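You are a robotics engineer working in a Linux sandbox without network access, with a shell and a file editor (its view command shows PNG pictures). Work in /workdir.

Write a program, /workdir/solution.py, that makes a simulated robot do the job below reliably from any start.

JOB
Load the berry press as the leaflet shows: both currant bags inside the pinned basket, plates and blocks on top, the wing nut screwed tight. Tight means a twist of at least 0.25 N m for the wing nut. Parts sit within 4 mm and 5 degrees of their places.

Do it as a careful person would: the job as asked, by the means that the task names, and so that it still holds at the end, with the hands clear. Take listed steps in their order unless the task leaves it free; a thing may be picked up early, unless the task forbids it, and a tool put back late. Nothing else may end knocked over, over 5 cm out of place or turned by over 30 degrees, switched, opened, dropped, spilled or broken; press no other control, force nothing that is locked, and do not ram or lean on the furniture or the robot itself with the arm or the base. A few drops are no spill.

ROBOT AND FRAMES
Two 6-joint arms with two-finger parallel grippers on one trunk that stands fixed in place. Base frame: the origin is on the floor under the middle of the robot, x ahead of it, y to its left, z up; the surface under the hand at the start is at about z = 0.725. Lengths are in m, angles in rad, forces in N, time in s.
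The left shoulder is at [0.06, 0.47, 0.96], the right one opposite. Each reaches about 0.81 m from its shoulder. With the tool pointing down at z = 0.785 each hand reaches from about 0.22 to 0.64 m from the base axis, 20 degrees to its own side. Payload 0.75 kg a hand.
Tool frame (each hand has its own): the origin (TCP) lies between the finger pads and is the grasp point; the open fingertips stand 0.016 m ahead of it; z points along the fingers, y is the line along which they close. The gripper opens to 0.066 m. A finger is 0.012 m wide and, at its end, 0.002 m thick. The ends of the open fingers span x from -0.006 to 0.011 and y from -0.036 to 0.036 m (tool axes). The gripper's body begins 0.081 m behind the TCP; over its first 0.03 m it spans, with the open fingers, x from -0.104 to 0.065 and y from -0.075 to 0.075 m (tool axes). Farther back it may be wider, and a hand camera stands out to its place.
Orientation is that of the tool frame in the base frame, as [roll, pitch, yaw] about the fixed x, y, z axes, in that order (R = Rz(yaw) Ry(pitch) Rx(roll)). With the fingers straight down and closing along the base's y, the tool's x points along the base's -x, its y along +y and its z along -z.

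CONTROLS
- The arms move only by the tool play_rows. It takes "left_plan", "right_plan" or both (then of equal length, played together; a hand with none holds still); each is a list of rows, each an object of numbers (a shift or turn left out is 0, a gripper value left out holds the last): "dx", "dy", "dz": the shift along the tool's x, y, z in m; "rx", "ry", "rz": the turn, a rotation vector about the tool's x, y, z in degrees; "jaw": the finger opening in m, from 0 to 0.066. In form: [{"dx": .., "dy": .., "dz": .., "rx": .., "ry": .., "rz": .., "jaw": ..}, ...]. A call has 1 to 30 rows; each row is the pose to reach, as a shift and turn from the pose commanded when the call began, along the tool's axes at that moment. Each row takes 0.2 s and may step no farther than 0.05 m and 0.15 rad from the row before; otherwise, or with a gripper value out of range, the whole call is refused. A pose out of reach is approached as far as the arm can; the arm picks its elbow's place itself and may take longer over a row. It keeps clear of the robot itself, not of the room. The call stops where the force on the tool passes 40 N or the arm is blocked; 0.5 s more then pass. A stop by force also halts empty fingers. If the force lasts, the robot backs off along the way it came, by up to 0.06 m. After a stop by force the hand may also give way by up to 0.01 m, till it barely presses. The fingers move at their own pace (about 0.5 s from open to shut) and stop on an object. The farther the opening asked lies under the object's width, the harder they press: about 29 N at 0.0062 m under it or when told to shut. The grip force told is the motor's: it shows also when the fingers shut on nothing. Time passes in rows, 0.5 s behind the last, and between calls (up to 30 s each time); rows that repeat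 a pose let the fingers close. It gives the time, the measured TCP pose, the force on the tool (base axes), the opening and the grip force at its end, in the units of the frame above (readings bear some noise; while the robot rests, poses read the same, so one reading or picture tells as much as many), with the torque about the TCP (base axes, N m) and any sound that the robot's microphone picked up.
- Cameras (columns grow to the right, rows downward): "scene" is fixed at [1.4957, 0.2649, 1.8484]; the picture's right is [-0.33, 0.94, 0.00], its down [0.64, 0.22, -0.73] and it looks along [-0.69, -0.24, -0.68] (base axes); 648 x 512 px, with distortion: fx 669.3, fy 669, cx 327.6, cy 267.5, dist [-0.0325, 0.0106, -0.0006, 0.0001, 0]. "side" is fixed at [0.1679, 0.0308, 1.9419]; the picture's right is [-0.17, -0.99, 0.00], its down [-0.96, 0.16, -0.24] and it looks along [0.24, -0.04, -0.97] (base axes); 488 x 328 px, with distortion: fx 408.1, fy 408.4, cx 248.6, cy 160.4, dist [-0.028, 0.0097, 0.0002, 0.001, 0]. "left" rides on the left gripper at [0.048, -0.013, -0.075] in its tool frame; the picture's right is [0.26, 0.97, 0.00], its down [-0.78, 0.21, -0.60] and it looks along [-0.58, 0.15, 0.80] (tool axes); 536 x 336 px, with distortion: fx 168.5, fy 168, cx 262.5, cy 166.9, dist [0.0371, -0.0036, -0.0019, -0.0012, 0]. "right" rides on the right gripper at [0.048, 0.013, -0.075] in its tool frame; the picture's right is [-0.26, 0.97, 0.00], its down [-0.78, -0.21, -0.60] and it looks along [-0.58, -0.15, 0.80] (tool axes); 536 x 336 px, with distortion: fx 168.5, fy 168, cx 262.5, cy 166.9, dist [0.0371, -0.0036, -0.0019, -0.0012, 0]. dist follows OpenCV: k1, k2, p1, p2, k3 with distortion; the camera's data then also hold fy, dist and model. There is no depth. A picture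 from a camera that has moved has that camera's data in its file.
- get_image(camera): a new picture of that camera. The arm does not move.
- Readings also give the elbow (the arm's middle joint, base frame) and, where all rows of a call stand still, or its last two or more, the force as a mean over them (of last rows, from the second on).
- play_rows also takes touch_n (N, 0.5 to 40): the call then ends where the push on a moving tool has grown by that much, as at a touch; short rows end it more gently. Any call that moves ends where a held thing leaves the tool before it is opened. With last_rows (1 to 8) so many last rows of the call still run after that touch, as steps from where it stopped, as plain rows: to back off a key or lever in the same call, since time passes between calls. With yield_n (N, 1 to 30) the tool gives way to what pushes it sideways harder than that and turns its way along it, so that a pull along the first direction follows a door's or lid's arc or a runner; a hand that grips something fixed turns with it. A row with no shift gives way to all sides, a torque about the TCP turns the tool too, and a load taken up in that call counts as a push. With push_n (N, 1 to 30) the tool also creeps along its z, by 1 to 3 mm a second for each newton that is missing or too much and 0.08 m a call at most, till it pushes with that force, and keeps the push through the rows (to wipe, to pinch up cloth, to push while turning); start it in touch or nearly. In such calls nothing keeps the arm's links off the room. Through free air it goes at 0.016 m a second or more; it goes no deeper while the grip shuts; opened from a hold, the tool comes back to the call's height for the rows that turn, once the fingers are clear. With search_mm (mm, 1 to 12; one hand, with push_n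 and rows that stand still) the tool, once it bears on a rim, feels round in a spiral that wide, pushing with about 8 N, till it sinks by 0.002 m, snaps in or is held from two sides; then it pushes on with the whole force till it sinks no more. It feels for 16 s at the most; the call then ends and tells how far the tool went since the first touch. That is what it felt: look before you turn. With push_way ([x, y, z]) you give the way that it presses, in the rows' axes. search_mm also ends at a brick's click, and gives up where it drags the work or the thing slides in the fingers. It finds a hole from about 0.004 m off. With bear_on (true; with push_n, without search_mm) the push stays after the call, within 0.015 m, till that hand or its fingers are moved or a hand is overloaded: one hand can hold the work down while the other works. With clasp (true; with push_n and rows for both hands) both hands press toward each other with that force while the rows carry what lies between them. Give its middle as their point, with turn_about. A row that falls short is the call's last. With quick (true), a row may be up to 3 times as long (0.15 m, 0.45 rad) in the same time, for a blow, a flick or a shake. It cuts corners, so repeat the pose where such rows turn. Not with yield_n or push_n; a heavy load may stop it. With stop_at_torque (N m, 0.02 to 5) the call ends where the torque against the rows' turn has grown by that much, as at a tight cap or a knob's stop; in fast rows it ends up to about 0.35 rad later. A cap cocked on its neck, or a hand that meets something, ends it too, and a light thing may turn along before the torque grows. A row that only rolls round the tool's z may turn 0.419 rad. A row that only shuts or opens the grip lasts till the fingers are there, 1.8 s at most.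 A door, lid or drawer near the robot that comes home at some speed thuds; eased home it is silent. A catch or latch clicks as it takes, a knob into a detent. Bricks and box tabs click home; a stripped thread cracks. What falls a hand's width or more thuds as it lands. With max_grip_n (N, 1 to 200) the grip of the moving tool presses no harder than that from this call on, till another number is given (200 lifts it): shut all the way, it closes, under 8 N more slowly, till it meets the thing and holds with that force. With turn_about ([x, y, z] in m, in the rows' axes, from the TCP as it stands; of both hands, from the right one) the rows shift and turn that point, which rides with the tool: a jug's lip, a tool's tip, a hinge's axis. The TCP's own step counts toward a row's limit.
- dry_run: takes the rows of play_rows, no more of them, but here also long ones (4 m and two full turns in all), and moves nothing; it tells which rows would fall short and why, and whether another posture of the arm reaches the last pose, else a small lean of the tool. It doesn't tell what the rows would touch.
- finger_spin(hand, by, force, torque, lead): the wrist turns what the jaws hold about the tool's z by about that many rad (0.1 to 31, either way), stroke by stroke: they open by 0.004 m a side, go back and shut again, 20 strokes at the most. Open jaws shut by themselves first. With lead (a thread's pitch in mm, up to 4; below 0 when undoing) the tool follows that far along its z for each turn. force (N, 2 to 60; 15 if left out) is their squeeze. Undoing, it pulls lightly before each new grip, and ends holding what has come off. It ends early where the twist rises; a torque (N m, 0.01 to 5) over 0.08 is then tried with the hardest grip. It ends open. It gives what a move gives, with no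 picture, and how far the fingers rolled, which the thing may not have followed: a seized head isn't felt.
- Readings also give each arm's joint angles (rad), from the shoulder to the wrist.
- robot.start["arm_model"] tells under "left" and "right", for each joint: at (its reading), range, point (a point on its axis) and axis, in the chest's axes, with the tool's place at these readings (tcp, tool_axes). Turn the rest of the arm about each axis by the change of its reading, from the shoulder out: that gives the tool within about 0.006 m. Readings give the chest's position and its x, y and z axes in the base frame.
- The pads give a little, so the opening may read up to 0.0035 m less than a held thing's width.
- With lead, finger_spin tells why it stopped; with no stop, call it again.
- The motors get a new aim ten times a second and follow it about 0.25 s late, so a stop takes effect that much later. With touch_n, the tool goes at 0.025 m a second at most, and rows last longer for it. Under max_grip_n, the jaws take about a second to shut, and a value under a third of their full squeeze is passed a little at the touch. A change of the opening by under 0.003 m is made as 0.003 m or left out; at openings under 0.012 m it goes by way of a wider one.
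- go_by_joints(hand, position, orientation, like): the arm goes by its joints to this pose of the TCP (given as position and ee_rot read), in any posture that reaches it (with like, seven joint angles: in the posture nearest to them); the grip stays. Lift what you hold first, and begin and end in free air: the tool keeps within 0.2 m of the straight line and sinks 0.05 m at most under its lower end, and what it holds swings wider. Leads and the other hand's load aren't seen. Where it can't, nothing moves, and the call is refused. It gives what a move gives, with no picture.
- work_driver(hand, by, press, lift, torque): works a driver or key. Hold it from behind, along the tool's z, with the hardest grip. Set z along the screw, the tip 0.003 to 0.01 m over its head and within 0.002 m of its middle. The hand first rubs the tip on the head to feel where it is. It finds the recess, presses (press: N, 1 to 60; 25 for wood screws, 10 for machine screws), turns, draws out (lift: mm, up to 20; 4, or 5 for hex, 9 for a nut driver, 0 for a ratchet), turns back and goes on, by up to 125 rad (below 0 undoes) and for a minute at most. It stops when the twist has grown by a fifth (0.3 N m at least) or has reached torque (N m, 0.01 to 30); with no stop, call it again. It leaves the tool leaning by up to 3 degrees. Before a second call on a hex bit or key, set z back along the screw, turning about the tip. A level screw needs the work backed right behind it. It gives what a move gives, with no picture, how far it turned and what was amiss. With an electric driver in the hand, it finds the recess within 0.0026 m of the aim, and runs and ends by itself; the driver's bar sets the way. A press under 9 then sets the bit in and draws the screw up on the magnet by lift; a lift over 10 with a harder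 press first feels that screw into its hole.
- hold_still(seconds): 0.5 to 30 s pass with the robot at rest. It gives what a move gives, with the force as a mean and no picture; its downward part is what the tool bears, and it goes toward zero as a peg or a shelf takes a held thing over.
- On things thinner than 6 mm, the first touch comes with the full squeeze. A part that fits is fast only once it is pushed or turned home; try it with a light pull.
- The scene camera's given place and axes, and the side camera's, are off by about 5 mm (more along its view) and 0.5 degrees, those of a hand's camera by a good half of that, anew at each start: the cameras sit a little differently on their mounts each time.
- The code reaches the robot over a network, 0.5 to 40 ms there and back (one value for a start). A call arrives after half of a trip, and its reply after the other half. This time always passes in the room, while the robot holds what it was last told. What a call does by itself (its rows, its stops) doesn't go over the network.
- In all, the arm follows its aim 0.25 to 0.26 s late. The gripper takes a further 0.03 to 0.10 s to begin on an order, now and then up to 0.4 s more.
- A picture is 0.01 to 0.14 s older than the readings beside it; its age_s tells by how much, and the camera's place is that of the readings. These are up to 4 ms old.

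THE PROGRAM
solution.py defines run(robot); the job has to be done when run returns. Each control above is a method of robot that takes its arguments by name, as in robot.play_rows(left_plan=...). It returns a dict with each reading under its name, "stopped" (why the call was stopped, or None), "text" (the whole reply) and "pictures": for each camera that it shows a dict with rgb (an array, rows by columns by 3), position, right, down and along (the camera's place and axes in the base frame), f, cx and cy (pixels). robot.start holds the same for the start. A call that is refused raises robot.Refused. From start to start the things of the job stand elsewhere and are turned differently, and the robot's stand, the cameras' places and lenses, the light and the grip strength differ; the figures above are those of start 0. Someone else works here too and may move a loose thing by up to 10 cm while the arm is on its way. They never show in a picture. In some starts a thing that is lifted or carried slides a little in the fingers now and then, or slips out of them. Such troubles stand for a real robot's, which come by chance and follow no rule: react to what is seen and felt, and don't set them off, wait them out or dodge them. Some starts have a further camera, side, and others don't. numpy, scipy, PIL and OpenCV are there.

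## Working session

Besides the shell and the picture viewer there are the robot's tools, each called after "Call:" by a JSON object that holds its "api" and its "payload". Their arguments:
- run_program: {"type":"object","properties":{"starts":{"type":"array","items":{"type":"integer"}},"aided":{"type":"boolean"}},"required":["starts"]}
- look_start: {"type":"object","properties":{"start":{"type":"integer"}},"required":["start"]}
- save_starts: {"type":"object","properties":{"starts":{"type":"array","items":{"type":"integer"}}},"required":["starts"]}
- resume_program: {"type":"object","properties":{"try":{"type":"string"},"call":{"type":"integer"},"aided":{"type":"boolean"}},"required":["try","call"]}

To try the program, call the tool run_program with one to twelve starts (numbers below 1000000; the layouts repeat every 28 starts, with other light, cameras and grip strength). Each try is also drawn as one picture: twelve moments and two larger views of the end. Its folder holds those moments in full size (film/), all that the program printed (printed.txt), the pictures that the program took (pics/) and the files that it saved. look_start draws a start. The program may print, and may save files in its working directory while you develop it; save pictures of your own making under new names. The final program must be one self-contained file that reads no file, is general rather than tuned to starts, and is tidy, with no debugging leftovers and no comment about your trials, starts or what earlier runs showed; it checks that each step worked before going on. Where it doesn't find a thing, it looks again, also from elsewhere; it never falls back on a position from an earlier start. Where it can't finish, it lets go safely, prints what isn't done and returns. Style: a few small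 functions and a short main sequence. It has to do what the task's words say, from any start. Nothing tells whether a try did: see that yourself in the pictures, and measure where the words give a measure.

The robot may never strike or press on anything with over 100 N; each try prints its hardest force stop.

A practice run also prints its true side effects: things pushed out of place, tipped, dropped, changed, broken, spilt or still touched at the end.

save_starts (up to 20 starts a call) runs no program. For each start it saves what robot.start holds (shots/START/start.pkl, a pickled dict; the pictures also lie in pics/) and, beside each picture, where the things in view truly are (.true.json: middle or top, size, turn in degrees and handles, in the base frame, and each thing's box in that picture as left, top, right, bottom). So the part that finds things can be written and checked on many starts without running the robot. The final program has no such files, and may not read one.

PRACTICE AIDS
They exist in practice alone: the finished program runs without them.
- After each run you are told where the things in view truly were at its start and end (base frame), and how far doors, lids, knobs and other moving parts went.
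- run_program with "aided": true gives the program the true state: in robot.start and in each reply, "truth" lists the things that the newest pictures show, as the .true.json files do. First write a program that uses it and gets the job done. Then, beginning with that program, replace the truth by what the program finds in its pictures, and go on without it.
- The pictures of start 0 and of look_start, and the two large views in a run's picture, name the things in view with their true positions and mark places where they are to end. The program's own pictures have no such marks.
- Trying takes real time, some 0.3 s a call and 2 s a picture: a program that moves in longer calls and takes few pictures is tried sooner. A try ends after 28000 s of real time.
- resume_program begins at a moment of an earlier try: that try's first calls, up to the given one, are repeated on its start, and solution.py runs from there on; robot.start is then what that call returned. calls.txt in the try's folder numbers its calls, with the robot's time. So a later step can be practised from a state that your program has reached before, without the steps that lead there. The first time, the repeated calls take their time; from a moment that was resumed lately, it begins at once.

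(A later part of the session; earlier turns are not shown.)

```bash
cd /workdir && sed -n 15,58p src/d_world.py; cat src/e_*.py src/f_*.py
```

```text
def resting(kind):
    """How a thing rests on the table, with its middle over the origin."""
    mesh = SHAPES[kind]
    T = turn(x=90 * DEG * (kind == "pin")) @ pose(-mesh.middle)
    return shift(z=-min(apply(T, mesh.cloud)[:, 2].min(), T[2, 3])) @ T


LAST_SEEN = 2  # The weight of a hint at where a thing got lost.
Hint = namedtuple("Hint", "weight kind spot")
Find = namedtuple("Find", "score gain kind T whole")


class Thing:
    def __init__(self, kind, slot):
        self.kind, self.mesh, self.slot = kind, SHAPES[kind], slot
        self.T = None
        self.fit, self.clear, self.corrections, self.mishaps = None, False, 0, []
        self.loose = kind != "leaflet"

    @property
    def middle(self):
        return apply(self.T, self.mesh.middle[None])[0]

    def slop(self, view):
        """The covariance of what flaws of the model and of the picture do to one fit."""
        way = self.middle - view.T[:3, 3]
        L = lever(self.T[:3, 3], self.middle)
        shifts = (way @ way) * (np.outer(way, way) * (.002 / self.mesh.bulk) ** 2 + np.eye(3) * .001 ** 2)
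        doubt = block_diag(shifts, np.eye(3) * (.4 * DEG + norm(way) * .002 / self.mesh.bulk) ** 2)
        return L @ doubt @ L.T * dict(bag=6, leaflet=400).get(self.kind, 1)


class World:
    """The poses of all things and the errors of the arms' readings, in one Kalman filter."""

    def __init__(self, robot, arms):
        self.robot, self.arms = robot, arms
        kinds = [kind for kind, count in COUNTS.items() for _ in range(count)]
        self.things = [Thing(kind, slice(24 + 6 * k, 30 + 6 * k)) for k, kind in enumerate(kinds)]
        self.P = np.eye(24 + 6 * len(kinds))
        self.hints, self.placed, self.extent = [], {}, None
        for k, arm in enumerate(arms):
            arm.slot, arm.seen = slice(12 * k, 12 * k + 12), arm.read
            # The joints' offsets nearly cancel at the tool, in the middle of its workspace.


# ---------------------------------------------------------------- arms

def eased(rows):
    """Shares of a way that takes about that many rows at full pace, and begins and ends gently."""
    t = np.linspace(0, 1, int(1.5 * rows) + 3)[1:]
    return np.sin(t * np.pi / 2) ** 2


def straight(start, end, pace=0.03):
    step = gap(end, start)
    return [nudge(start, step * t) for t in eased(max(norm(step[:3]) / pace, norm(step[3:]) / 0.1))]


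def wiggle(T, reach):
    """Poses that spiral out from T, sideways and in heading, and back again."""
    t = np.linspace(0, 1, 28)[1:]
    size, a = reach * np.minimum(1, 4 * np.minimum(t, 1 - t)), 6 * np.pi * t
    return [nudge(T, step) for step in np.c_[np.cos(a), np.sin(a), 0 * a, 0 * a, 0 * a, .6 * np.sin(a * 2 / 3)]
            * size[:, None] * spread(1, 1)] if reach else []


class Arm:
    """One arm: kinematics, and moves that make up for the friction in its joints."""

    LOWEST = np.array([-2.0, -0.3, 0.33, -2.2, 0.25, -2.95])
    HIGHEST = np.array([2.0, 2.2, 2.5, 2.2, 2.1, 2.95])
    LAG = np.array([[-.13, .25, -.8, -.2, -.2, -.2], [.13, 2.65, .05, .2, .2, .2]]) * DEG
    LAG_RANGE = np.array([.15, .6, .6, .2, .3, .2]) * DEG

    def __init__(self, robot, name):
        model = robot.start["arm_model"][name]
        shoulder, elbow, wrist = np.array(model["point"])[[1, 3, 5]]
        self.robot, self.name = robot, name
        self.side = np.sign(shoulder[1])
        self.shoulder = shoulder + robot.start["chest position"]
        self.upper, self.fore, self.hand = norm([elbow - shoulder, wrist - elbow, model["tcp"] - wrist], axis=1)
        self.lag = self.LAG.copy()
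        self.jaw = OPEN
        self.errors = np.zeros(12)  # Offsets of the six joints, and a nudge of the tool for all else.
        self.mounts, self.mount, self.grey = [], None, np.full(3, 140, "f4")
        self.load = self.in_hand = self.imprint = None
        self.note(robot.start)
        self.sent = self.read

    @property
    def true(self):
        """Where the tool really is, as far as the pictures tell."""
        return self.reached(self.joints(self.read))

    def picture(self):
        """Takes a picture. The first few also serve to find out how the camera sits on the hand."""
        view = View(self.robot.get_image(camera=self.name)["pictures"][self.name], self.grey)
        self.grey = view.grey
        if len(self.mounts) < 7:
            self.mounts.append(camera_mount(copy(view), self.read, self.width))
            self.mount = nudge(self.mounts[0], np.median([gap(m, self.mounts[0]) for m in self.mounts], 0))
        return view

    def joints(self, T):
        """Azimuth, lift, elbow bend, forearm roll, wrist pitch and spin for tool poses."""
        a, b = self.upper, self.fore
        wrist = T[..., :3, 3] - self.hand * T[..., :3, 2] - self.shoulder
        far = norm(wrist, axis=-1)
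        azimuth = np.arctan2(wrist[..., 1], wrist[..., 0])
        bend = np.arccos(((far ** 2 - a * a - b * b) / (2 * a * b)).clip(-1, 1))
        lift = np.arcsin(wrist[..., 2] / far) + np.arctan2(b * np.sin(bend), a + b * np.cos(bend))
        forearm = Rotation.from_euler("ZY", np.stack([azimuth, bend - lift], -1)).inv().as_matrix()
        G = forearm @ T[..., :3, :3] @ rot((0, -np.pi / 2, 0))
        return np.stack([azimuth, lift, bend, np.arctan2(G[..., 1, 0], -G[..., 2, 0]),
                         np.arccos(G[..., 0, 0].clip(-1, 1)), np.arctan2(G[..., 0, 1], G[..., 0, 2])], -1)

    def tool(self, q):
        azimuth = rot((0, 0, q[0]))
        forearm = azimuth @ rot((0, q[2] - q[1], 0))
        R = forearm @ Rotation.from_euler("XYX", q[3:]).as_matrix() @ rot((0, np.pi / 2, 0))
        elbow = self.shoulder + self.upper * azimuth @ [np.cos(q[1]), 0, np.sin(q[1])]
        return pose(elbow + self.fore * forearm[:, 0] + self.hand * R[:, 2], R)

    def reached(self, readings):
        return nudge(self.tool(readings + self.errors[:6]), self.errors[6:])

    def readings(self, T):
        """What the joints read with the tool at these true poses, or as near to them as it reaches."""
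        q = self.joints(self.within_reach(nudge(T, -self.errors[6:]))) - self.errors[:6]
        q[..., 4] = np.minimum(q[..., 4], self.HIGHEST[4] + .03)
        return q

    def sway(self, T):
        """How each of the errors nudges the tool at a pose."""
        q = self.joints(T)
        return np.c_[np.transpose([gap(self.tool(q + 1e-5 * e), self.tool(q)) / 1e-5 for e in np.eye(6)]), np.eye(6)]

    def within_reach(self, T):
        """Draws poses in toward the shoulder where the elbow would be nearly straight."""
        wrist = T[..., :3, 3] - self.hand * T[..., :3, 2] - self.shoulder
        longest = (self.upper + self.fore) * np.cos(self.LOWEST[2] / 2)
        share = np.sqrt(longest ** 2 - wrist[..., 2:] ** 2) / norm(wrist[..., :2], axis=-1, keepdims=True)
        T = T.copy()
        T[..., :2, 3] -= wrist[..., :2] * (1 - share).clip(0)
        return T

    def forearm(self, T):
        """Points along the underside of the forearm for tool poses."""
        azimuth, lift, bend = np.moveaxis(self.joints(T)[..., None, :3], -1, 0)
        way = np.stack([np.cos(bend - lift) * np.cos(azimuth), np.cos(bend - lift) * np.sin(azimuth), np.sin(lift - bend)], -1)
        return apply(T, np.array([[0, 0, -self.hand]])) - way * np.linspace(.04, .2, 7)[:, None] - [0, 0, .04]

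    def margin(self, T):
        """How far (rad) the joints stay from their limits with the tool at these true poses."""
        q = self.joints(T) - self.errors[:6]
        return np.minimum(q - self.LOWEST, self.HIGHEST - q).min(-1)

    def note(self, reply):
        rotation = Rotation.from_euler("xyz", reply[self.name + "_ee_rot"]).as_matrix()
        self.read = pose(reply[self.name + "_position"], rotation)
        self.width = reply[self.name + "_width"]
        self.reply = reply

    def jump(self, T):
        """Goes to a pose by the joints, which also makes the commanded pose known."""
        angles = Rotation.from_matrix(T[:3, :3]).as_euler("xyz")
        self.sent = T
        self.note(self.robot.go_by_joints(hand=self.name, position=T[:3, 3].tolist(), orientation=angles.tolist()))

    def give_up(self, reason):
        self.jump(self.read)
        raise Trouble(f"the {self.name} arm was stopped: {reason}")

    def play(self, aims, **guard):
        """Commands these poses one after the other, in rows short enough for the robot."""
        poses = [self.sent]
        for aim in aims:
            last, step = poses[-1], gap(aim, poses[-1])
            count = int(max(norm(step[:3]) / 0.048, norm(step[3:]) / 0.145)) + 1
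            poses += [nudge(last, step * (k + 1) / count) for k in range(count)]
        for first in range(1, len(poses), 30):
            steps = [gap(inv(self.sent) @ T, np.eye(4)) / spread(1000, 1) for T in poses[first:first + 30]]
            rows = [dict(zip(("dx", "dy", "dz", "rx", "ry", "rz"), step.tolist()), jaw=self.jaw) for step in steps]
            self.note(self.robot.play_rows(**{self.name + "_plan": rows}, **guard))
            self.sent = poses[first + len(rows) - 1]
            if self.reply["stopped"] or norm(gap(self.sent, self.read)[:3]) > .08:
                self.give_up(self.reply["stopped"] or "it fell short")

    def follow(self, path, free=True, **guard):
        """Leads the tool through poses. Each joint is commanded ahead by its lag for the way that it moves.

        The shoulder's lag grows with the reach. In free air, what is left of the error corrects the lags.
        """
        at, aim, way, aims = self.joints(self.read), self.joints(self.sent), np.full(6, -1), []
        for q, T in zip(self.readings(np.array(path)), path):
            moves, lag = np.abs(q - at) > 0.05 * DEG, self.lag.copy()
            lag[:, 1] *= .4 + 1.2 * norm((T[:3, 3] - self.shoulder)[:2])
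            way = np.where(moves, q > at, way)
            aim = np.where(moves, q + lag[way, range(6)], aim)
            at = np.where(moves, q, at)
            aims.append(self.tool(aim))
        self.play(aims + aims[-1:], **guard)
        if free and norm(gap(self.tool(at), self.read)[:2]) > .02:
            self.give_up("it strayed")
        if free:
            moved = np.flatnonzero(way >= 0)
            self.lag[way[moved], moved] += 0.3 * (at - self.joints(self.read))[moved]
            self.lag = self.lag.clip(self.LAG - self.LAG_RANGE, self.LAG + self.LAG_RANGE)

    def line(self, goal, pace=0.02, free=True):
        self.follow(straight(self.true, goal, pace), free)

    def grip(self, opening):
        self.jaw = float(np.clip(opening, 0, OPEN))
        self.play([self.sent] * 3)


# ---------------------------------------------------------------- ways through the room

# Boxes round the hand in the tool frame: hand camera, rail, camera bracket, wrist.
HAND = Mesh.cover(MM * np.concatenate([box(28, 71, -30, 30, -92, -55), box(-41, 41, -79, 79, -116, -65),
                                       box(-119, -30, -27, 27, -142, -85), box(-45, 45, -41, 41, -240, -110)]), .012)
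FINGER_SKIN = Mesh.cover(FINGERS[1].quads, .005)


def hand_points(opening):
    finger = FINGER_SKIN + [0, opening / 2, 0]
    return np.concatenate([HAND, finger, finger * [1, -1, 1]])


class Terrain:
    """The height of what stands on and round the table, seen from above."""

    CELL, CORNER = .0015, np.array([0, -.75])

    def __init__(self, world, without=()):
        self.heights, self.widened = np.full((700, 1000), TABLE - .003, "f4"), {}
        self.heights[:int(.18 / self.CELL)] = .835  # The robot's platform.
        self.heights[:, int(1.42 / self.CELL):] = 2  # The wall on the left.
        for thing in world.known():
            if thing not in without:
                points = apply(thing.T, thing.mesh.skin)
                np.maximum.at(self.heights, self.cells(points), points[:, 2].astype("f4"))

    def cells(self, points):
        index = ((points[..., :2] - self.CORNER) / self.CELL).astype(int)
        return index[..., 0].clip(0, 699), index[..., 1].clip(0, 999)

    def room(self, points, margin):
        """How far sets of points stay above everything within a margin round them."""
        if margin not in self.widened:
            disk = cv2.getStructuringElement(cv2.MORPH_ELLIPSE, (2 * round(margin / self.CELL) + 1,) * 2)
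            self.widened[margin] = cv2.dilate(self.heights, disk)
        return (points[..., 2] - self.widened[margin][self.cells(points)]).min(-1)


def route(world, arm, goal):
    """Tool poses that lead to the goal: straight up, across no higher than need be, and straight down."""
    start, terrain = arm.true, Terrain(world, [arm.load])
    points = [hand_points(arm.jaw), hand_points(arm.width)] + ([apply(arm.in_hand, arm.load.mesh.cloud)] if arm.load else [])
    a, b = arm.readings(np.array([start, goal]))
    shares = np.r_[0, eased(max(np.abs(b - a).max() / .11, norm((goal - start)[:3, 3]) / .035))]
    across, k = np.array([arm.reached(a + (b - a) * t) for t in shares]), np.arange(len(shares))
    for _ in range(3):
        room = np.minimum(terrain.room(apply(across, np.concatenate(points)), .025) - .028,
                          terrain.room(arm.forearm(across), .04))
        need = np.minimum(-room, TABLE + .36 - across[:, 2, 3])
        across[:, 2, 3] += (need - .002 * (k - k[:, None]) ** 2).max(1).clip(0)
        across = np.array([arm.reached(q) for q in arm.readings(across)])
    return straight(start, across[0]) + list(across[1:]) + straight(across[-1], goal)


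def travel(world, arm, goal):
    for other in world.arms:
        if other is not arm and norm((other.true - home(other))[:3, 3]) > .05:
            other.follow(route(world, other, home(other)))
    arm.follow(route(world, arm, goal))


def home(arm):
    return shift(.28, .44 * arm.side, TABLE + .3) @ DOWN


def strain(arm, tools):
    """A cost for the arm's posture at tool poses; infinite out of reach."""
    margin = arm.margin(tools)
    return np.where(margin > .03, (1 - margin / .3).clip(0) ** 2, np.inf)


def view_of(world, point, distance, arms=None, yaw=0.0):
    """Takes the best placed arm to where its camera looks down on a point, turned by about yaw, and looks."""
    angles = DEG * np.array(list(product(range(-90, 91, 30), range(-40, 21, 10), range(-30, 31, 15))))
    tools = np.tile(np.eye(4), (len(angles), 1, 1))
    tools[:, :3, :3] = Rotation.from_euler("ZYX", angles + [yaw, 0, 0]).as_matrix()
    tools = pose(point) @ tools @ DOWN @ shift(x=-.01, z=-distance)
    costs = (angles ** 2 * [.3, 3, 3]).sum(1) + (.03 - Terrain(world).room(apply(tools, hand_points(OPEN)), .025)).clip(0) * 1e3
    arms = arms or world.arms
    costs = np.array([costs + strain(arm, tools) for arm in arms])
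    which, k = np.unravel_index(costs.argmin(), costs.shape)
    if costs[which, k] > 10:
        return view_of(world, point, distance + .04, arms, yaw) if distance < .35 else None
    arms[which].jaw = OPEN
    travel(world, arms[which], tools[k])
    return arms[which]
```

```bash
cd /workdir && cat src/g_*.py src/h_*.py
```

```text
# ---------------------------------------------------------------- places on the press

FLOOR, THREAD = TABLE + 33.6 * MM, TABLE + 168.4 * MM
# The parts in the leaflet's order, with their sides of the press. Side 1 is the spout's.
SIDES = dict(bag=(0, 1), black=(0,), green=(1,), pin=(0, 1), plate=(0, 1), block=(0, 1), nut=(0,))
TURNS = dict(pin=range(0, 360, 20), block=(0, 180), nut=range(0, 360, 20))
Seat = namedtuple("Seat", "kind side degrees")


def seats(kind, sides):
    return [Seat(kind, side, degrees) for side in sides for degrees in TURNS.get(kind, (0,))]


def place(world, kind, side):
    """Where a part belongs."""
    x, z = dict(pin=(77, 91.3), plate=(0, 106), block=(21, 133.6), nut=(0, 168.4)).get(kind, (0, 33.6))
    press = world.press.T
    return flat(*press[:2, 3], heading(press) + side * np.pi) @ shift(x * MM, 0, z * MM)


def seat_pose(world, seat, height=0):
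    """Where to bring a part, while it is that high (mm): as near to its place as the parts that are in allow."""
    kind, side, degrees = seat
    T, sign = place(world, kind, side), 1 - 2 * side

    def point(name, x=0, y=0, z=0):
        return apply(world.placed[name].T, MM * np.array([[x, y, z]]))[0]

    if kind == "bag":
        T = T @ shift(y=.7 * MM)  # Room for a finger between the bags.
    elif kind in ("black", "green") and height > 20:
        x, y, _ = apply(inv(T), point(("bag", side), z=66)[None])[0]
        off = np.array([x, y, heading(inv(T) @ world.placed["bag", side].T)])
        x, y, yaw = off - off.clip(-spread(1.5, 1.5)[1:4], spread(1.5, 1.5)[1:4])
        T = T @ flat(x, y, yaw, 0)
    elif kind == "pin":
        T[:2, 3] = (point(("black", 0), 77 * sign, z=84) + 2 * point(("green", 1), -77 * sign, z=98))[:2] / 3
    elif kind == "plate":
        T[:2, 3] = (T[:2, 3] + point((("black", 0), ("green", 1))[side], z=90)[:2]) / 2
    elif kind == "block":
        a, b = point(("plate", 0), 21 * sign, 29, 27.6), point(("plate", 1), -21 * sign, 29, 27.6)
        x, _, z = apply(inv(T), (a + b)[None] / 2)[0]
        T = flat(*(T @ shift(x / 2))[:2, 3], np.arctan2(b[0] - a[0], a[1] - b[1]), T[2, 3] + z)
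    return T @ turn(z=degrees * DEG)


def misfit(world, kind, side):
    """How far a part is from its place, with 1 for as much as may pass."""
    thing, goal = world.placed[kind, side], place(world, kind, side)
    marks = thing.mesh.middle[None] if kind in ("pin", "nut") else thing.mesh.crown
    miss = min((apply(thing.T, marks) - apply(goal @ turn(z=angle), marks) for angle in (0, np.pi)), key=norm) / MM
    return max(norm(miss.mean(0)) / (3.5 + 1.5 * (kind == "pin")), norm(miss, axis=1).max() / (5.5 + (kind == "bag")))


# ---------------------------------------------------------------- grasps

# tool is a pose in the thing's frame. Rough grasps serve only to shift a thing on the table.
Grasp = namedtuple("Grasp", "tool width cost rough")
Option = namedtuple("Option", "cost arm grasp where spare")
Move = namedtuple("Move", "cost thing arm grasp spare where seat")
NO_MOVE, RELAY_COST = Move(np.inf, *[None] * 6), 1.5


def grasps(width, contacts, leans=range(-45, 46, 5), skews=(0,), rough=False):
    """Contacts are x, y, z (mm), the turn of the closing line from the thing's y (degrees), and a cost."""
    return [Grasp(pose(np.array(point) * MM) @ turn(z=(yaw + flip) * DEG) @ DOWN @ turn(y=lean * DEG)
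                  @ turn(x=skew * DEG) @ pose(-PAD), width * MM, cost + (skew / 12) ** 2, rough or skew != 0)
            for *point, yaw, cost in contacts for flip in (0, 180) for lean in leans for skew in skews]


def on_arc(radius, height, angles, cost):
    return [(-radius * np.sin(a * DEG), radius * np.cos(a * DEG), height, a, (a / cost) ** 2) for a in angles]


SKEWED = dict(leans=range(-40, 41, 20), skews=(-24, -16, -8, 8, 16, 24))
HALF_GRASPS = grasps(8, on_arc(61, 86, np.arange(-3, 4) * 15.2, 35))
GRASPS = dict(
    bag=grasps(43, [(x, 31 - x * x / 220, 58, -x / 4, (x / 20) ** 2) for x in range(-24, 25, 6)])
    + grasps(43, [(0, 31, 52, 0, 0)], **SKEWED),
    black=HALF_GRASPS,
    green=HALF_GRASPS,
    plate=grasps(14, [(x, 29, 22, 0, (x / 30) ** 2) for x in range(-30, 31, 6)])
    + grasps(18, [(0, 29, 32.5, 90, 1)], rough=True) + grasps(14, [(0, 29, 25, 0, 0)], **SKEWED),
    block=grasps(22, [(0, y, 17, 90, (y / 30) ** 2) for y in range(-30, 31, 6)])
    + grasps(22, [(0, 0, 17, 90, 0)], **SKEWED),
    nut=grasps(31, [(0, 0, 25, a, (a / 60) ** 2) for a in (-30, -15, 0, 15, 30)])
    + grasps(31, [(0, 0, 27, 0, 0)], **SKEWED),
    pin=grasps(16, [(0, 0, 52, 90, 0)], [0, -15, -30, -45, -49, -53, -57, -61, -65])
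    + grasps(16, [(0, 0, 51, 90, 0)], [*range(-130, -49, 10), *range(50, 131, 10)], range(-18, 19, 6), True)
    + grasps(6, [(0, 0, z, 90, 1) for z in (22, 32)], [*range(-120, -59, 15), *range(60, 121, 15)], rough=True))
# A long part should not stick out of the camera's picture.
GRASPS["block"] = [g._replace(cost=g.cost + (max(inv(g.tool)[0, 3] - .012, 0) / .012) ** 2) for g in GRASPS["block"]]
SPARE, TIGHT_SPARE = 16 * MM, 5 * MM


def posture_cost(arm, tools):
    return strain(arm, tools) + .5 * (np.arccos(-tools[..., 2, 2].clip(-1, 1)) / (40 * DEG)) ** 2


def crowding(terrain, arm, tools, opening):
    """A cost for how near the arm comes to things on its way down to tool poses."""
    points = apply(tools, hand_points(opening))
    return np.select([terrain.room(arm.forearm(tools), .035) < 0]
                     + [terrain.room(points, margin * MM) < least * MM for margin, least in ((1.5, 0), (3, 1), (4.5, 2), (7.5, 3))],
                     [np.inf, np.inf, 1.5, .6, .2], 0)


def distrust(thing, tools):
    """A cost for grasps that are like those which went wrong with this thing."""
    return sum(np.exp(-((tools - tool) ** 2 * [4, 4, 4, 4000]).sum((1, 2))) for tool in thing.mishaps)


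def options(world, thing, poses, taking, usable=None):
    """The ways to take a thing from these poses, or to seat it at them; the cheapest first."""
    terrain, found = Terrain(world, [thing]), []
    usable = [g for g in usable or GRASPS[thing.kind] if taking or not g.rough]
    for width, group in groupby(usable, attrgetter("width")):
        group = list(group)
        holds = np.array([g.tool for g in group])
        for T, arm, spare in product(poses, world.arms, (SPARE, SPARE / 2) if taking else (TIGHT_SPARE,)):
            tools = T @ holds
            costs = posture_cost(arm, tools) + strain(arm, shift(z=.04) @ tools) + .8 * (spare == SPARE / 2)
            costs += taking * distrust(thing, holds)
            within = np.flatnonzero(costs < np.inf)
            costs[within] += crowding(terrain, arm, tools[within], width + spare)
            found += [Option(cost + g.cost / 2, arm, g, T, spare) for cost, g in zip(costs, group) if cost < np.inf]
    return sorted(found, key=attrgetter("cost"))


def free_spots(world, thing, keep_out):
    """Poses of rest on the table with room all round."""
    others = np.concatenate([keep_out] + [apply(t.T, t.mesh.cloud)[:, :2] for t in world.known() if t is not thing])
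    tree, rest, grid = cKDTree(others), resting(thing.kind), table_grid(.03)[..., :2].reshape(-1, 2)
    poses = np.array([flat(*spot, yaw * DEG) @ rest for spot in grid[tree.query(grid)[0] > .03] for yaw in range(0, 360, 20)])
    points = apply(poses, thing.mesh.cloud[::len(thing.mesh.cloud) // 80])[..., :2]
    low, high = world.extent
    inside = ((points > low) & (points < high)).all((1, 2))
    return poses[inside][tree.query(points[inside], distance_upper_bound=.02)[0].min(1) > .02]


def stopover(world, thing, picks, places=(), keep_out=np.empty((0, 2))):
    """The best move to a free spot of the table from which one of the places can be served."""
    legs = [varied(ends, resting(thing.kind)) for ends in ((picks, places) if places else (picks,))]
    spots, terrain = free_spots(world, thing, keep_out), Terrain(world, [thing])
    if not all(legs) or not len(spots):
        return NO_MOVE
    costs = [np.array([o.cost + posture_cost(o.arm, spots @ o.grasp.tool) for o in ends]) for ends in legs]
    total = sum(c.min(0) for c in costs) + 3 * norm(spots[:, :2, 3] - thing.T[:2, 3], axis=1)
    moves = [NO_MOVE]
    for k in np.argsort(total)[:200]:
        ends = [ends[c[:, k].argmin()] for ends, c in zip(legs, costs)]
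        extra = sum(crowding(terrain, o.arm, spots[k] @ o.grasp.tool, o.grasp.width + SPARE) for o in ends)
        moves.append(Move(total[k] + extra, thing, ends[0].arm, ends[0].grasp, ends[0].spare, spots[k], None))
    return min(moves, key=attrgetter("cost"))


def varied(found, rest):
    """The best few options of each arm that keep the hand over the table for a thing at rest, each grasp once."""
    best = {(o.arm, id(o.grasp)): o for o in found[::-1]}.values()
    ranked = sorted((o for o in best if apply(rest @ o.grasp.tool, HAND)[:, 2].min() > 0), key=attrgetter("cost"))
    return [o for arm in {o.arm for o in ranked} for o in [o for o in ranked if o.arm is arm][:10]]


def plan(world, thing, seats):
    """The best next move of a thing toward one of the seats."""
    poses = [seat_pose(world, seat) for seat in seats]
    picks, places = options(world, thing, [thing.T], True), options(world, thing, poses, False)
    if not picks or not places:
        return NO_MOVE
    taking, seat_of = {(o.arm, id(o.grasp)): o for o in picks[::-1]}, dict(zip(map(id, poses), seats))
    moves = [NO_MOVE] + [Move(pick.cost + o.cost, thing, o.arm, o.grasp, pick.spare, o.where, seat_of[id(o.where)])
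                         for o in places if (pick := taking.get((o.arm, id(o.grasp))))]
    if min(move.cost for move in moves) > picks[0].cost + places[0].cost + RELAY_COST:
        move = stopover(world, thing, picks, places)
        moves.append(move._replace(cost=move.cost + RELAY_COST))
    return min(moves, key=attrgetter("cost"))


# ---------------------------------------------------------------- finding and carrying

SURVEY = ((.47, .03), (.27, .06), (.27, .38), (.42, .36), (.56, .38), (.7, .4), (.64, .14))
# The way into a seat, in mm: heights over the seat and distances kept from the spindle. The points in the air
# tell how well to hit them; at those inside the part may catch; trim is how well it should stand in the end.
Way = namedtuple("Way", "over inside trim")
HALF_IN = ((62, 0), (40, 0), (16, 2), (-3, 2), (-2, -1))
WAYS_IN = dict(bag=Way(((90, 14, 6), (28, 3, 3), (13, 1, 1.5)), ((-2, 0),), 2),
               black=Way(((108, 3, 5), (82, 0, 1.5)), HALF_IN, np.inf),
               green=Way(((110, 5, 4), (82, 0, 1.5)), HALF_IN, np.inf),
               pin=Way(((62, 0, 3), (46, 0, 1.2)), ((33, 0), (18, 0), (-3, 0)), np.inf),
               plate=Way(((62, 12, 5), (43, 2, 3), (33, 0, 1.2)), ((21, 0), (9, 0), (-4, 0)), 1.2),
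               block=Way(((38, 10, 5), (21, 1, 3), (11, 0, 1.2)), ((-3, 0),), 1),
               nut=Way(((28, 0, 3), (12, 0, 1)), ((-3, 0),), np.inf))
ONTO_TABLE = Way(((30, 0, 9), (10, 0, 6)), ((-2, 0),), np.inf)


def look_at(world, point, distance, arms=None, anew=(), yaw=0.0):
    arm = view_of(world, np.array(point), distance, arms, yaw)
    return arm and world.look(arm, anew)


def survey(world):
    for arm in world.arms:
        arm.jump(home(arm))
    for arm, (x, y) in product(world.arms, SURVEY):
        look_at(world, (x, y * arm.side, TABLE), .3, [arm])
    search(world, *COUNTS)
    points = np.concatenate([apply(t.T, t.mesh.cloud)[:, :2] for t in world.known() if t.loose])
    world.extent = points.min(0), points.max(0)
    return True


def search(world, *urgent):
    """Looks for missing things where they are suspected, and for the urgent kinds all over the table."""
    spots, seen = [(x + more, y + more, TABLE) for more in (0, .06) for y in (.1, .3, .5, -.1, -.3, -.5)
                   for x in (.25, .37, .49, .61, .73)], []
    while wanted := {t.kind for t in world.missing() if t.loose}:
        hints = [hint for hint in world.hints if hint.kind in wanted and not world.taken(hint.spot)
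                 and all(norm(hint.spot - spot) > .03 for spot in seen)]
        if hints and len(seen) < 15:
            seen.append(max(hints, key=attrgetter("weight")).spot)
            look_at(world, seen[-1], .2)
        elif spots and wanted & set(urgent):
            look_at(world, spots.pop(0), .25, yaw=.6 * (-1) ** len(spots))
        else:
            break
    world.hints = [hint for hint in world.hints if hint.kind in wanted and hint.weight == LAST_SEEN]


def at_hand(world, kind):
    """The things of a kind that are not in their places yet. If none is known, it is searched for."""
    for urgent in ((), (kind,)):
        search(world, *urgent)
        if found := [t for t in world.known(kind) if t not in world.placed.values()]:
            return found
    raise Failure(f"the {kind} is not to be found")


def inspect(world, thing):
    """Looks at a thing from near by, and makes sure of its pose."""
    look_at(world, thing.middle, .11 + thing.mesh.radius, anew=[thing])
    if thing.T is None:
        raise Trouble(f"the {thing.kind} is not where it was")


def take(world, move):
    arm, thing, grasp = move.arm, move.thing, move.grasp
    arm.jaw = min(grasp.width + move.spare, OPEN)
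    start = thing.T
    thing.mishaps.append(grasp.tool)  # Until the move has come to a good end.
    travel(world, arm, shift(z=.05) @ start @ grasp.tool)
    for height in (.018, 0):
        world.look(arm)
        if thing.T is None or norm(gap(thing.T, start)[:3]) > .012 or thing.loose and (thing.fit or 0) < .55 * GOOD_FIT[thing.kind]:
            raise Trouble(f"the {thing.kind} is not where it was")
        arm.line(shift(z=height) @ thing.T @ grasp.tool, free=height > 0)
    if norm(gap(arm.true, thing.T @ grasp.tool)[:3]) > .006:
        raise Trouble(f"the fingers did not get round the {thing.kind}")
    arm.grip(0)
    if not -.007 < arm.width - grasp.width < .005 + .007 * grasp.rough:
        raise Trouble(f"the {thing.kind} is not well between the fingers")
    arm.load, arm.in_hand, arm.imprint, thing.loose = thing, inv(arm.true) @ thing.T, None, True
    world.placed = {key: t for key, t in world.placed.items() if t is not thing}


def lower(world, arm, goal, way):
    """Leads the load down to its goal, watching it, and wiggles it where it catches. Tells whether it got down."""
    mesh = arm.load.mesh

    def tool(height, out):
        T = shift(z=height * MM) @ goal(height)
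        if out:
            away = (apply(T, mesh.middle[None])[0] - world.press.T[:3, 3])[:2]
            T = shift(*away / norm(away) * out * MM) @ T
        return T @ inv(arm.in_hand)

    def miss(*point):
        return (apply(arm.true @ arm.in_hand, mesh.foot) - apply(tool(*point) @ arm.in_hand, mesh.foot)) / MM

    def steer(height, out, tolerance):
        for attempt in range(5):
            if norm(miss(height, out) * [1, 1, .3 * (height > 0)], axis=1).max() < tolerance * (1 + attempt / 4):
                break
            arm.line(tool(height, out), .012, free=height > 0)
            world.look(arm)

    travel(world, arm, tool(*way.over[0][:2]))
    world.look(arm)
    for point in way.over:
        steer(*point)
    for height, out in way.inside:
        for reach in (0, 1.5, 2.5, 3.5)[:3 + (height > 0)]:
            arm.follow(straight(arm.true, tool(height, out), .01) + wiggle(tool(height, out), reach), free=False)
            world.look(arm)
            if miss(max(height, 0), out)[:, 2].max() < 4 + (height > 0):
                break
        else:
            return miss(0, 0)[:, 2].mean() < 6
    steer(-1, 0, way.trim)
    return True


def let_go(world, arm):
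    """Opens the fingers as far as there is room, and draws the hand up."""
    thing, terrain = arm.load, Terrain(world, [arm.load])
    arm.load = None
    openings = [o for o in arm.width + MM * np.array([22, 17, 13, 10]) if terrain.room(apply(arm.true, hand_points(o)), .006) > 0]
    arm.grip(max(openings + [arm.width + .006, .014]))
    if thing:
        world.loosen(thing, thing.T, spread(1.5, 2))
    arm.line(shift(z=.05) @ arm.true, free=False)


def carry(world, move):
    """Takes a thing and sets it down, in its seat or on the table."""
    arm, thing, seat = move.arm, move.thing, move.seat
    take(world, move)
    arm.line(shift(z=.03) @ arm.true)
    world.look(arm)
    goal, way = (partial(seat_pose, world, seat), WAYS_IN[thing.kind]) if seat else (lambda _: move.where, ONTO_TABLE)
    if not lower(world, arm, goal, way):
        raise Trouble(f"the {thing.kind} does not go down into its place")
    if seat:
        world.placed[seat.kind, seat.side] = thing
        world.press.loose = thing.loose = False
    thing.mishaps.pop()
    let_go(world, arm)
    world.look(arm)


def recover(world):
    """After trouble: sets a load that is still held down on the table, and clears the hands."""
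    for arm in world.arms:
        thing = arm.load
        if thing and arm.width < .002:
            world.hints.append(Hint(LAST_SEEN, thing.kind, np.r_[arm.true[:2, 3], TABLE]))
            thing.T = arm.load = None
        elif thing:
            held = Option(0, arm, Grasp(inv(arm.in_hand), arm.width, 0, True), None, TIGHT_SPARE)
            spot = stopover(world, thing, [held]).where
            if spot is not None:
                lower(world, arm, lambda _: spot, ONTO_TABLE)
        if arm.true[2, 3] < TABLE + .25:
            let_go(world, arm)
        arm.load = None
```

```bash
cd /workdir && cat src/i_*.py src/k_*.py src/y_truth.py src/z_dbg.py
```

```text
# ---------------------------------------------------------------- the job

SNUG, TIGHT = .2, .5  # Readings in N m, with an allowance for the friction in the wrist.
LONGEST_LEAD = .04  # How far the command may run ahead of the soft arm when it pulls.


def look_over(world):
    """Looks at the parts on the press from two sides."""
    arm = min(world.arms, key=lambda arm: norm((arm.true - world.press.T)[:2, 3]))
    for thing in world.placed.values():
        world.loosen(thing, thing.T, spread(1, 1), thing.T @ pose(thing.mesh.middle))
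    for yaw in (-.8, .8):
        look_at(world, world.press.T[:3, 3] + [0, 0, .12], .13, [arm], yaw=yaw)


def correction(world):
    """Checks the parts that went in last. Gives the move to seat one anew that sits badly, if it can be taken."""
    look_over(world)
    latest = max((kind for kind, _ in world.placed), key=list(SIDES).index)
    for (kind, side), thing in world.placed.items():
        if kind == latest and thing.corrections < 2 and misfit(world, kind, side) > 1:
            move = plan(world, thing, seats(kind, [side]))
            if move.thing:
                print(f"The {kind} sits badly and is taken again.")
                thing.corrections += 1
                return move


def next_move(world):
    """The move that brings the next part into its place, or to where it can be taken there. None if all are in."""
    for kind in SIDES:
        if free := seats(kind, [side for side in SIDES[kind] if (kind, side) not in world.placed]):
            thing = min(at_hand(world, kind), key=lambda t: plan(world, t, free).cost)
            inspect(world, thing)
            move = plan(world, thing, free)
            if move.thing is None:
                raise Trouble(f"no way to bring the {kind} to its place")
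            return move


def install(world):
    """One step of loading the press. Tells whether all parts are in."""
    if not world.placed and not fetch_press(world):
        return False
    move = world.placed and correction(world) or next_move(world)
    if move:
        carry(world, move)
    return not move


def fork(arm, nut, yaw, height=0.0):
    """The tool's pose with the open fingers astride the nut's hub, leaning as far as the arm's reach demands."""
    x, y, _ = nut.T[:3, 3] - arm.shoulder
    lean = max(1 - .55 / norm((x, y)), 0) / arm.hand
    return pose(nut.T[:3, 3] + [0, 0, .02 + height]) @ turn(lean * y, -lean * x) @ turn(z=yaw) @ DOWN @ pose(-PAD)


def twist(arm, nut, yaw, end):
    """Turns the fork from one heading to another, and in small steps once the nut resists. Tells whether it is tight."""
    try:
        arm.follow([fork(arm, nut, a) for a in np.arange(yaw, end, -5 * DEG)], False, stop_at_torque=SNUG)
    except Trouble:
        end += (heading(arm.true @ DOWN) - end + .2) % (2 * np.pi) - .2
    for k, yaw in enumerate(np.arange(end, end - 40 * DEG, -2 * DEG)):
        arm.follow([fork(arm, nut, yaw)], False)
        torque = arm.reply[arm.name + "_ft_torque"][2]
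        if torque > TIGHT or torque < SNUG and k > 1 or arm.margin(arm.true) < .05:
            break
    return torque > TIGHT


def screw(world):
    """Turns the nut on by half a turn: the open fingers push its wings round. Tells whether it is tight."""
    nut = world.placed["nut", 0]
    arm = min(world.arms, key=lambda arm: norm((nut.T[:3, 3] - arm.shoulder)[:2]))
    spin, yaw = min(((arm.joints(fork(arm, nut, yaw))[5] + 2.7) % (2 * np.pi) - 2.7, yaw)
                    for yaw in heading(nut.T) + np.array([0, np.pi]))
    arm.jaw = .05
    travel(world, arm, fork(arm, nut, yaw, .033))
    world.look(arm)
    arm.line(fork(arm, nut, yaw), free=False)
    if arm.true[2, 3] > fork(arm, nut, yaw)[2, 3] + .008:
        nut.T = nut.T @ turn(z=90 * DEG)
        raise Trouble("the fingers did not get down between the nut's wings")
    tight = twist(arm, nut, yaw, yaw + spin - 2.4)
    yaw = heading(arm.true @ DOWN)
    nut.T = flat(*nut.T[:2, 3], yaw + 59 * DEG, nut.T[2, 3] - .8 * MM)
    world.loosen(nut, nut.T, spread((0, 0, 1), (0, 0, 3)))
    arm.follow(straight(arm.true, fork(arm, nut, yaw + .5)) + straight(fork(arm, nut, yaw + .5), fork(arm, nut, yaw + .5, .033)), False)
    world.look(arm)
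    return tight


def persist(world, step, limit):
    """Repeats a step until it tells that it is through, clearing the hands after each trouble."""
    troubles = 0
    for _ in range(limit):
        try:
            if troubles:
                recover(world)
            if step(world):
                return
            troubles = 0
        except (Trouble, world.robot.Refused) as trouble:
            troubles += 1
            if troubles > 7:
                raise Failure(trouble)
            print("Trying again:", trouble)
    raise Failure(f"the step '{step.__name__}' does not come to an end")


def in_the_way(world, spot):
    """The things that the press would meet on its way to a spot, and points that cover this way."""
    press = world.press
    outline = apply(press.T, press.mesh.cloud[::25])[:, :2]
    swept = np.concatenate([outline + (spot - press.T[:2, 3]) * t for t in np.linspace(.2, 1, 6)])
    tree = cKDTree(swept)
    return [t for t in world.known() if t is not press
            and tree.query(apply(t.T, t.mesh.cloud[::5])[:, :2], distance_upper_bound=.02)[0].min() < .014], swept


def best_spot(world):
    """Where the press should stand for both arms to work on it, weighed against the effort of getting it there."""
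    here = world.press.T[:2, 3]

    def cost(spot):
        far = np.array([norm(spot - arm.shoulder[:2]) for arm in world.arms])
        effort = 0
        if spot is not here:
            blockers = in_the_way(world, spot)[0]
            effort = .7 + 4 * norm(spot - here) + sum(1 if t.kind in GRASPS else np.inf for t in blockers)
        return (((far - .58).clip(0) / .045) ** 2).sum() + (max(far.min() - .575, 0) / .02) ** 2 + effort

    nearest = max(world.extent[0][0] + .065, .37)
    return min([here] + [np.array([nearest + x, y]) for x in np.arange(0, .12, .02) for y in np.arange(-.1, .09, .02)], key=cost)


def drag(world, spot):
    """Pinches the tray's rim and pulls the press along the table."""
    press = world.press
    way = inv(press.T)[:2, :2] @ (spot - press.T[:2, 3])
    angle = np.arctan2(-way[0], way[1]) / DEG
    rim = [(x, y, z, a, ((a - angle) / 8) ** 2) for x, y, z, a, _ in on_arc(98, 43, angle + np.arange(-15, 16, 5), 1)]
    picks = options(world, press, [press.T], True, grasps(4, rim, range(-40, 41, 10), (-16, -8, 0, 8, 16)))
    ahead = shift(*spot - press.T[:2, 3]) @ press.T
    pick = min(picks, key=lambda o: o.cost + posture_cost(o.arm, ahead @ o.grasp.tool), default=None)
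    if pick is None:
        raise Trouble("the press is out of reach")
    arm = pick.arm
    take(world, Move(0, press, arm, pick.grasp, pick.spare, None, None))
    goal, arm.load, lead = arm.true, None, 0
    for _ in range(25):
        start, rest = arm.true, spot - world.press.T[:2, 3]
        if norm(rest) < .012 or arm.width < .0005 or arm.margin(start) < 0:
            break
        goal[:2, 3] = start[:2, 3] + rest / norm(rest) * (min(norm(rest), .02) + lead)
        arm.line(goal, .01, free=False)
        gained = (arm.true - start)[:2, 3]
        if lead == LONGEST_LEAD and norm(gained) < .003:
            break
        lead, press.T = min(norm((goal - arm.true)[:2, 3]), LONGEST_LEAD), shift(*gained) @ press.T
        world.loosen(press, press.T, spread((4, 4, 0), (0, 0, 5)))
        world.look(arm)
    arm.jump(arm.read)
    press.mishaps.pop()
    let_go(world, arm)


def hemmed_in(world, spot):
    """The parts that could not be taken any more once the basket stands at a spot."""
    later, yaw = copy(world), heading(world.press.T)
    later.things = press, black, green = [copy(t) for t in world.things if t.kind in ("press", "black", "green")]
    press.T, black.T, green.T = flat(*spot, yaw), flat(*spot, yaw, FLOOR), flat(*spot, yaw + np.pi, FLOOR)
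    return [t for t in world.known("pin", "plate", "block", "nut")
            if norm(t.middle[:2] - spot) < .2 and not options(later, t, [t.T], True)]


def put_aside(world, thing, keep_out):
    inspect(world, thing)
    move = stopover(world, thing, options(world, thing, [thing.T], True), keep_out=keep_out)
    if move.thing is None:
        raise Trouble(f"no room to put the {thing.kind} aside")
    carry(world, move)


def orient(world):
    """Looks round the press till the spout shows, since the tray looks much the same from six sides."""
    for yaw, (x, y), arm in product((0, 1.2), ((-.1, 0), (0, -.1), (0, .1), (.1, 0)), world.arms):
        view = look_at(world, world.press.middle + [x, y, 0], .22, [arm], yaw=yaw)
        angle = view and world.spout_heading(arm, view)
        if angle is not None:
            world.put(world.press, flat(*world.press.T[:2, 3], angle), ON_TABLE)
            return world.update(arm, view)
    raise Trouble("the spout is not to be seen")


def fetch_press(world):
    """One step toward having the press where both arms reach it. Tells whether it is there."""
    press, = at_hand(world, "press")
    inspect(world, press)
    spot = best_spot(world)
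    there = norm(spot - press.T[:2, 3]) < .02
    blockers, swept = in_the_way(world, spot)
    blockers = ([] if there else blockers) + hemmed_in(world, spot)
    if blockers:
        put_aside(world, blockers[0], np.r_[swept, spot + 1.3 * (swept[-len(swept) // 6:] - spot)])
    elif there:
        orient(world)
    else:
        drag(world, spot)
    return there and not blockers


def verify(world):
    look_over(world)
    for kind, side in world.placed:
        if kind != "nut" and misfit(world, kind, side) > 1.5:
            print(f"Not sure that the {kind} sits well.")
    if world.placed["nut", 0].T[2, 3] > THREAD - 7 * MM:
        print("Not done: the nut is tight, but not down on the blocks.")
    return True


def withdraw(world):
    recover(world)
    for arm in world.arms:
        travel(world, arm, home(arm))
    return True


def run(robot):
    world = World(robot, [Arm(robot, name) for name in ("left", "right")])
    try:
        persist(world, survey, 3)
        persist(world, install, 50)
        persist(world, screw, 24)
        persist(world, verify, 3)
    except Failure as failure:
        left = [kind for kind in SIDES for side in SIDES[kind] if (kind, side) not in world.placed]
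        print(f"Not done: {failure}. Still to go in: {', '.join(left) or 'nothing'}. The nut is not tight.")
    with suppress(Failure):
        persist(world, withdraw, 3)


NAME={'berry press':'press','black-banded basket half':'black','green-banded basket half':'green','currant bag':'bag','pressing plate':'plate','pressing block':'block','locking pin':'pin','wing nut':'nut','pin holder':'holder','leaflet':'leaflet'}
def true_pose(t):
    k=NAME[t['name']]; yaw=t['yaw']*DEG
    if k=='pin': return flat(*t['centre'][:2],yaw,t['centre'][2])@turn(x=t.get('tilt',0)*DEG)@shift(z=-.031)
    if k=='leaflet': return flat(*t['centre'][:2],yaw+np.pi/2)@shift(x=-.094)
    return flat(*t['centre'][:2],yaw,t['centre'][2]-t['size'][2]/2)@shift(y=-dict(press=-.0095,black=.027,green=.027,plate=.031,bag=.0315).get(k,0))
def true_things(truth):
    if isinstance(truth,dict): truth=truth.get('things',[])
    return [(NAME[t['name']],true_pose(t),t) for t in truth if t['name'] in NAME]
def overlay(view,bodies,z=2,want=None):
    im=cv2.resize((view.rgb[...,::-1]*120).clip(0,255).astype('u1'),None,fx=z,fy=z,interpolation=cv2.INTER_CUBIC)
    r=Render(view,bodies)
    for k in (range(len(bodies)) if want is None else want):
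        for u in r.edges(k,3).uv: cv2.circle(im,tuple(int(x) for x in (u+.5)*z),1 if z>2.5 else 0,(0,255,0),-1)
    return im


# ================= development harness (not part of the final program)
import pickle, os, time, json, traceback, builtins
np.set_printoptions(suppress=True,precision=2,linewidth=200)
class D: calls=0; n=0; truth=None; pic=None; t0=time.time(); log=None
def L(*a):
    D.log=D.log or open('log.txt','a'); builtins.print(*a,file=D.log,flush=True)
def print(*a): L('PRINT',*a); builtins.print(f'[{D.n}]',*a)
class Spy:
    def __init__(s,r): s.r=r; s.start=r.start; s.Refused=r.Refused
    def __getattr__(s,k):
        f=getattr(s.r,k)
        def g(**kw):
            o=f(**kw); D.calls+=1
            if k=='get_image': D.truth=o.get('truth'); D.pic=o['pictures'][kw['camera']]
            elif o.get('stopped'): L('STOP',k,o['stopped'])
            if k!='get_image' and any(w in o.get('text','').lower() for w in('thud','click','crack','sound')): L('SOUND',[l for l in o['text'].split('\n') if any(w in l.lower() for w in('thud','click','crack','sound'))])
            return o
        return g
def f6(e): return '('+' '.join(f'{x:.1f}' for x in e/spread(1,1))+')'
def terr(t):
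    c=[gap(t.T,P) for k,P,_ in true_things(D.truth or []) if k==t.kind]
    return min(c,key=lambda e:norm(e[:3])) if c else None
_look=World.look
def look(self,arm,anew=()):
    pre=dict(state=freeze(self),arm=arm.name,anew=[self.things.index(t) for t in anew])
    v=_look(self,arm,anew); D.n+=1; os.makedirs('dbg',exist_ok=True)
    pre.update(pic=D.pic,truth=D.truth); pickle.dump(pre,open(f'dbg/{D.n:03d}.pkl','wb'))
    cv2.imwrite(f'dbg/{D.n:03d}.jpg',overlay(v,self.bodies(arm,self.known()),2)[:620])
    s=' '.join(f"{'*' if t is arm.load else ''}{t.kind[:3]}:{t.fit:.2f}" for t in self.known() if t.fit is not None and (t.clear or t is arm.load or norm((t.middle-arm.true[:3,3])[:2])<.08))
    L(f'{D.n:3d} c{D.calls} {time.time()-D.t0:.0f}s {arm.name[0]}',((arm.true[:3,3]-[0,0,TABLE])*1000).round().astype(int),f'w{arm.width*1000:.1f}',s,
      *(['hand',f6(gap(arm.in_hand,D.hand0))] if arm.load and hasattr(D,'hand0') else []),*(['goal',f6(gap(arm.load.T,D.goal(0)))] if arm.load and getattr(D,'goal',None) else []))
    return v
World.look=look
def freeze(w):
    return dict(P=w.P.copy(),hints=[tuple(h) for h in w.hints],extent=w.extent,placed={k:w.things.index(t) for k,t in w.placed.items()},calls=D.calls,n=D.n,
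      things=[{k:copy(v) for k,v in vars(t).items() if k!='mesh'} for t in w.things],
      arms=[{k:(w.things.index(v) if k=='load' and v else copy(v)) for k,v in vars(a).items() if k not in('robot','reply')} for a in w.arms])
def thaw(w,s):
    w.P,w.extent,w.hints=s['P'],s['extent'],[Hint(*h) for h in s['hints']]; w.placed={k:w.things[i] for k,i in s['placed'].items()}
    for t,d in zip(w.things,s['things']): vars(t).update(d)
    for a,d in zip(w.arms,s['arms']):
        vars(a).update(d); a.load=None if d['load'] is None else w.things[d['load']]
def traced(name,say=None,save=False):
    f=globals().get(name)
    def g(*a,**k):
        if save: pickle.dump(freeze(a[0]),open(f'state_{D.calls}.pkl','wb'))
        L('>>',name,f'c{D.calls}',say(*a,**k) if say else ''); return f(*a,**k)
    g.__name__=name
    if f: globals()[name]=g
def say_move(w,m):
    D.hand0=inv(m.grasp.tool); D.goal=None; t=m.thing.T@m.grasp.tool
    return f"{m.thing.kind} {m.arm.name} cost {m.cost:.1f} seat {m.seat and tuple(m.seat[1:])} contact {apply(m.grasp.tool,PAD[None])[0]*1000} toolz {m.grasp.tool[:3,2].round(2).tolist()} spare {m.spare} rough {m.grasp.rough}"
def say_lower(w,a,goal,way): D.goal=goal; return ''
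def report(w):
    P=[T for k,T,_ in true_things(D.truth or []) if k=='press']
    return ' '.join(f'{k[0]}{k[1]}:'+(f6(gap(inv(P[0])@min([T for kk,T,_ in true_things(D.truth) if kk==t.kind],key=lambda T:norm((T-t.T)[:3,3])),inv(w.things[0].T)@t.T)) if P and terr(t) is not None else '')+'est'+f6(gap(inv(w.things[0].T)@t.T,np.eye(4))) for k,t in list(w.placed.items())[-1:])
traced('install',None,True); traced('fetch_press'); traced('orient'); traced('screw',None,True); traced('correction'); traced('take',say_move); traced('lower',say_lower); traced('let_go'); traced('drag',lambda w,s:(s*1000,w.press.T[:2,3]*1000)); traced('recover')
_twist=twist
def twist(arm,nut,yaw,end):
    f=arm.follow
    def g(*a,**k):
        try: f(*a,**k)
        finally: L('   yaw %.0f j6 %.2f'%(heading(arm.true@DOWN)/DEG,arm.joints(arm.read)[5]),'tq',arm.reply[arm.name+'_ft_torque'][2],'z %.1f'%((arm.true[2,3]-nut.T[2,3])*1e3))
    arm.follow=g
    try: return _twist(arm,nut,yaw,end)
    finally: del arm.follow; L('   nut',f6(gap(nut.T,shift(z=TABLE))),[(t['centre'],t['yaw']) for k,T,t in true_things(D.truth or []) if k=='nut'])
_bad=misfit
def misfit(w,kind,side):
    t=w.placed[kind,side]; r=_bad(w,kind,side); P=[T for k,T,_ in true_things(D.truth or []) if k=='press']; tr=[(T,tt) for k,T,tt in true_things(D.truth or []) if k==kind]
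    s=''
    if P and tr:
        T,tt=min(tr,key=lambda T:norm(apply(T[0],t.mesh.middle[None])[0]-t.middle)); s='true'+f6(gap(inv(P[0])@T,np.eye(4)))+f" tilt {tt.get('tilt')}"
    L('   seat',kind,side,f'{r:.2f}','est'+f6(gap(inv(w.things[0].T)@t.T,np.eye(4))),s); return r
_orient=orient
def orient(w):
    _orient(w); L('   press',f6(terr(w.press)) if terr(w.press) is not None else '')
_run,_survey=run,survey
RESUME=None
def survey(w):
    if RESUME:
        s=pickle.load(open(RESUME,'rb')); thaw(w,s); D.calls,D.n=s['calls'],s['n']
        for a in w.arms: a.note(w.robot.start) if a.name+'_position' in w.robot.start else None
    else: _survey(w); L('survey',*[t.kind+f6(terr(t)) for t in w.known() if terr(t) is not None])
    return True
def run(robot):
    try: _run(Spy(robot))
    except Exception: print(traceback.format_exc()[-900:])
    L('END',f'{time.time()-D.t0:.0f}s')
```

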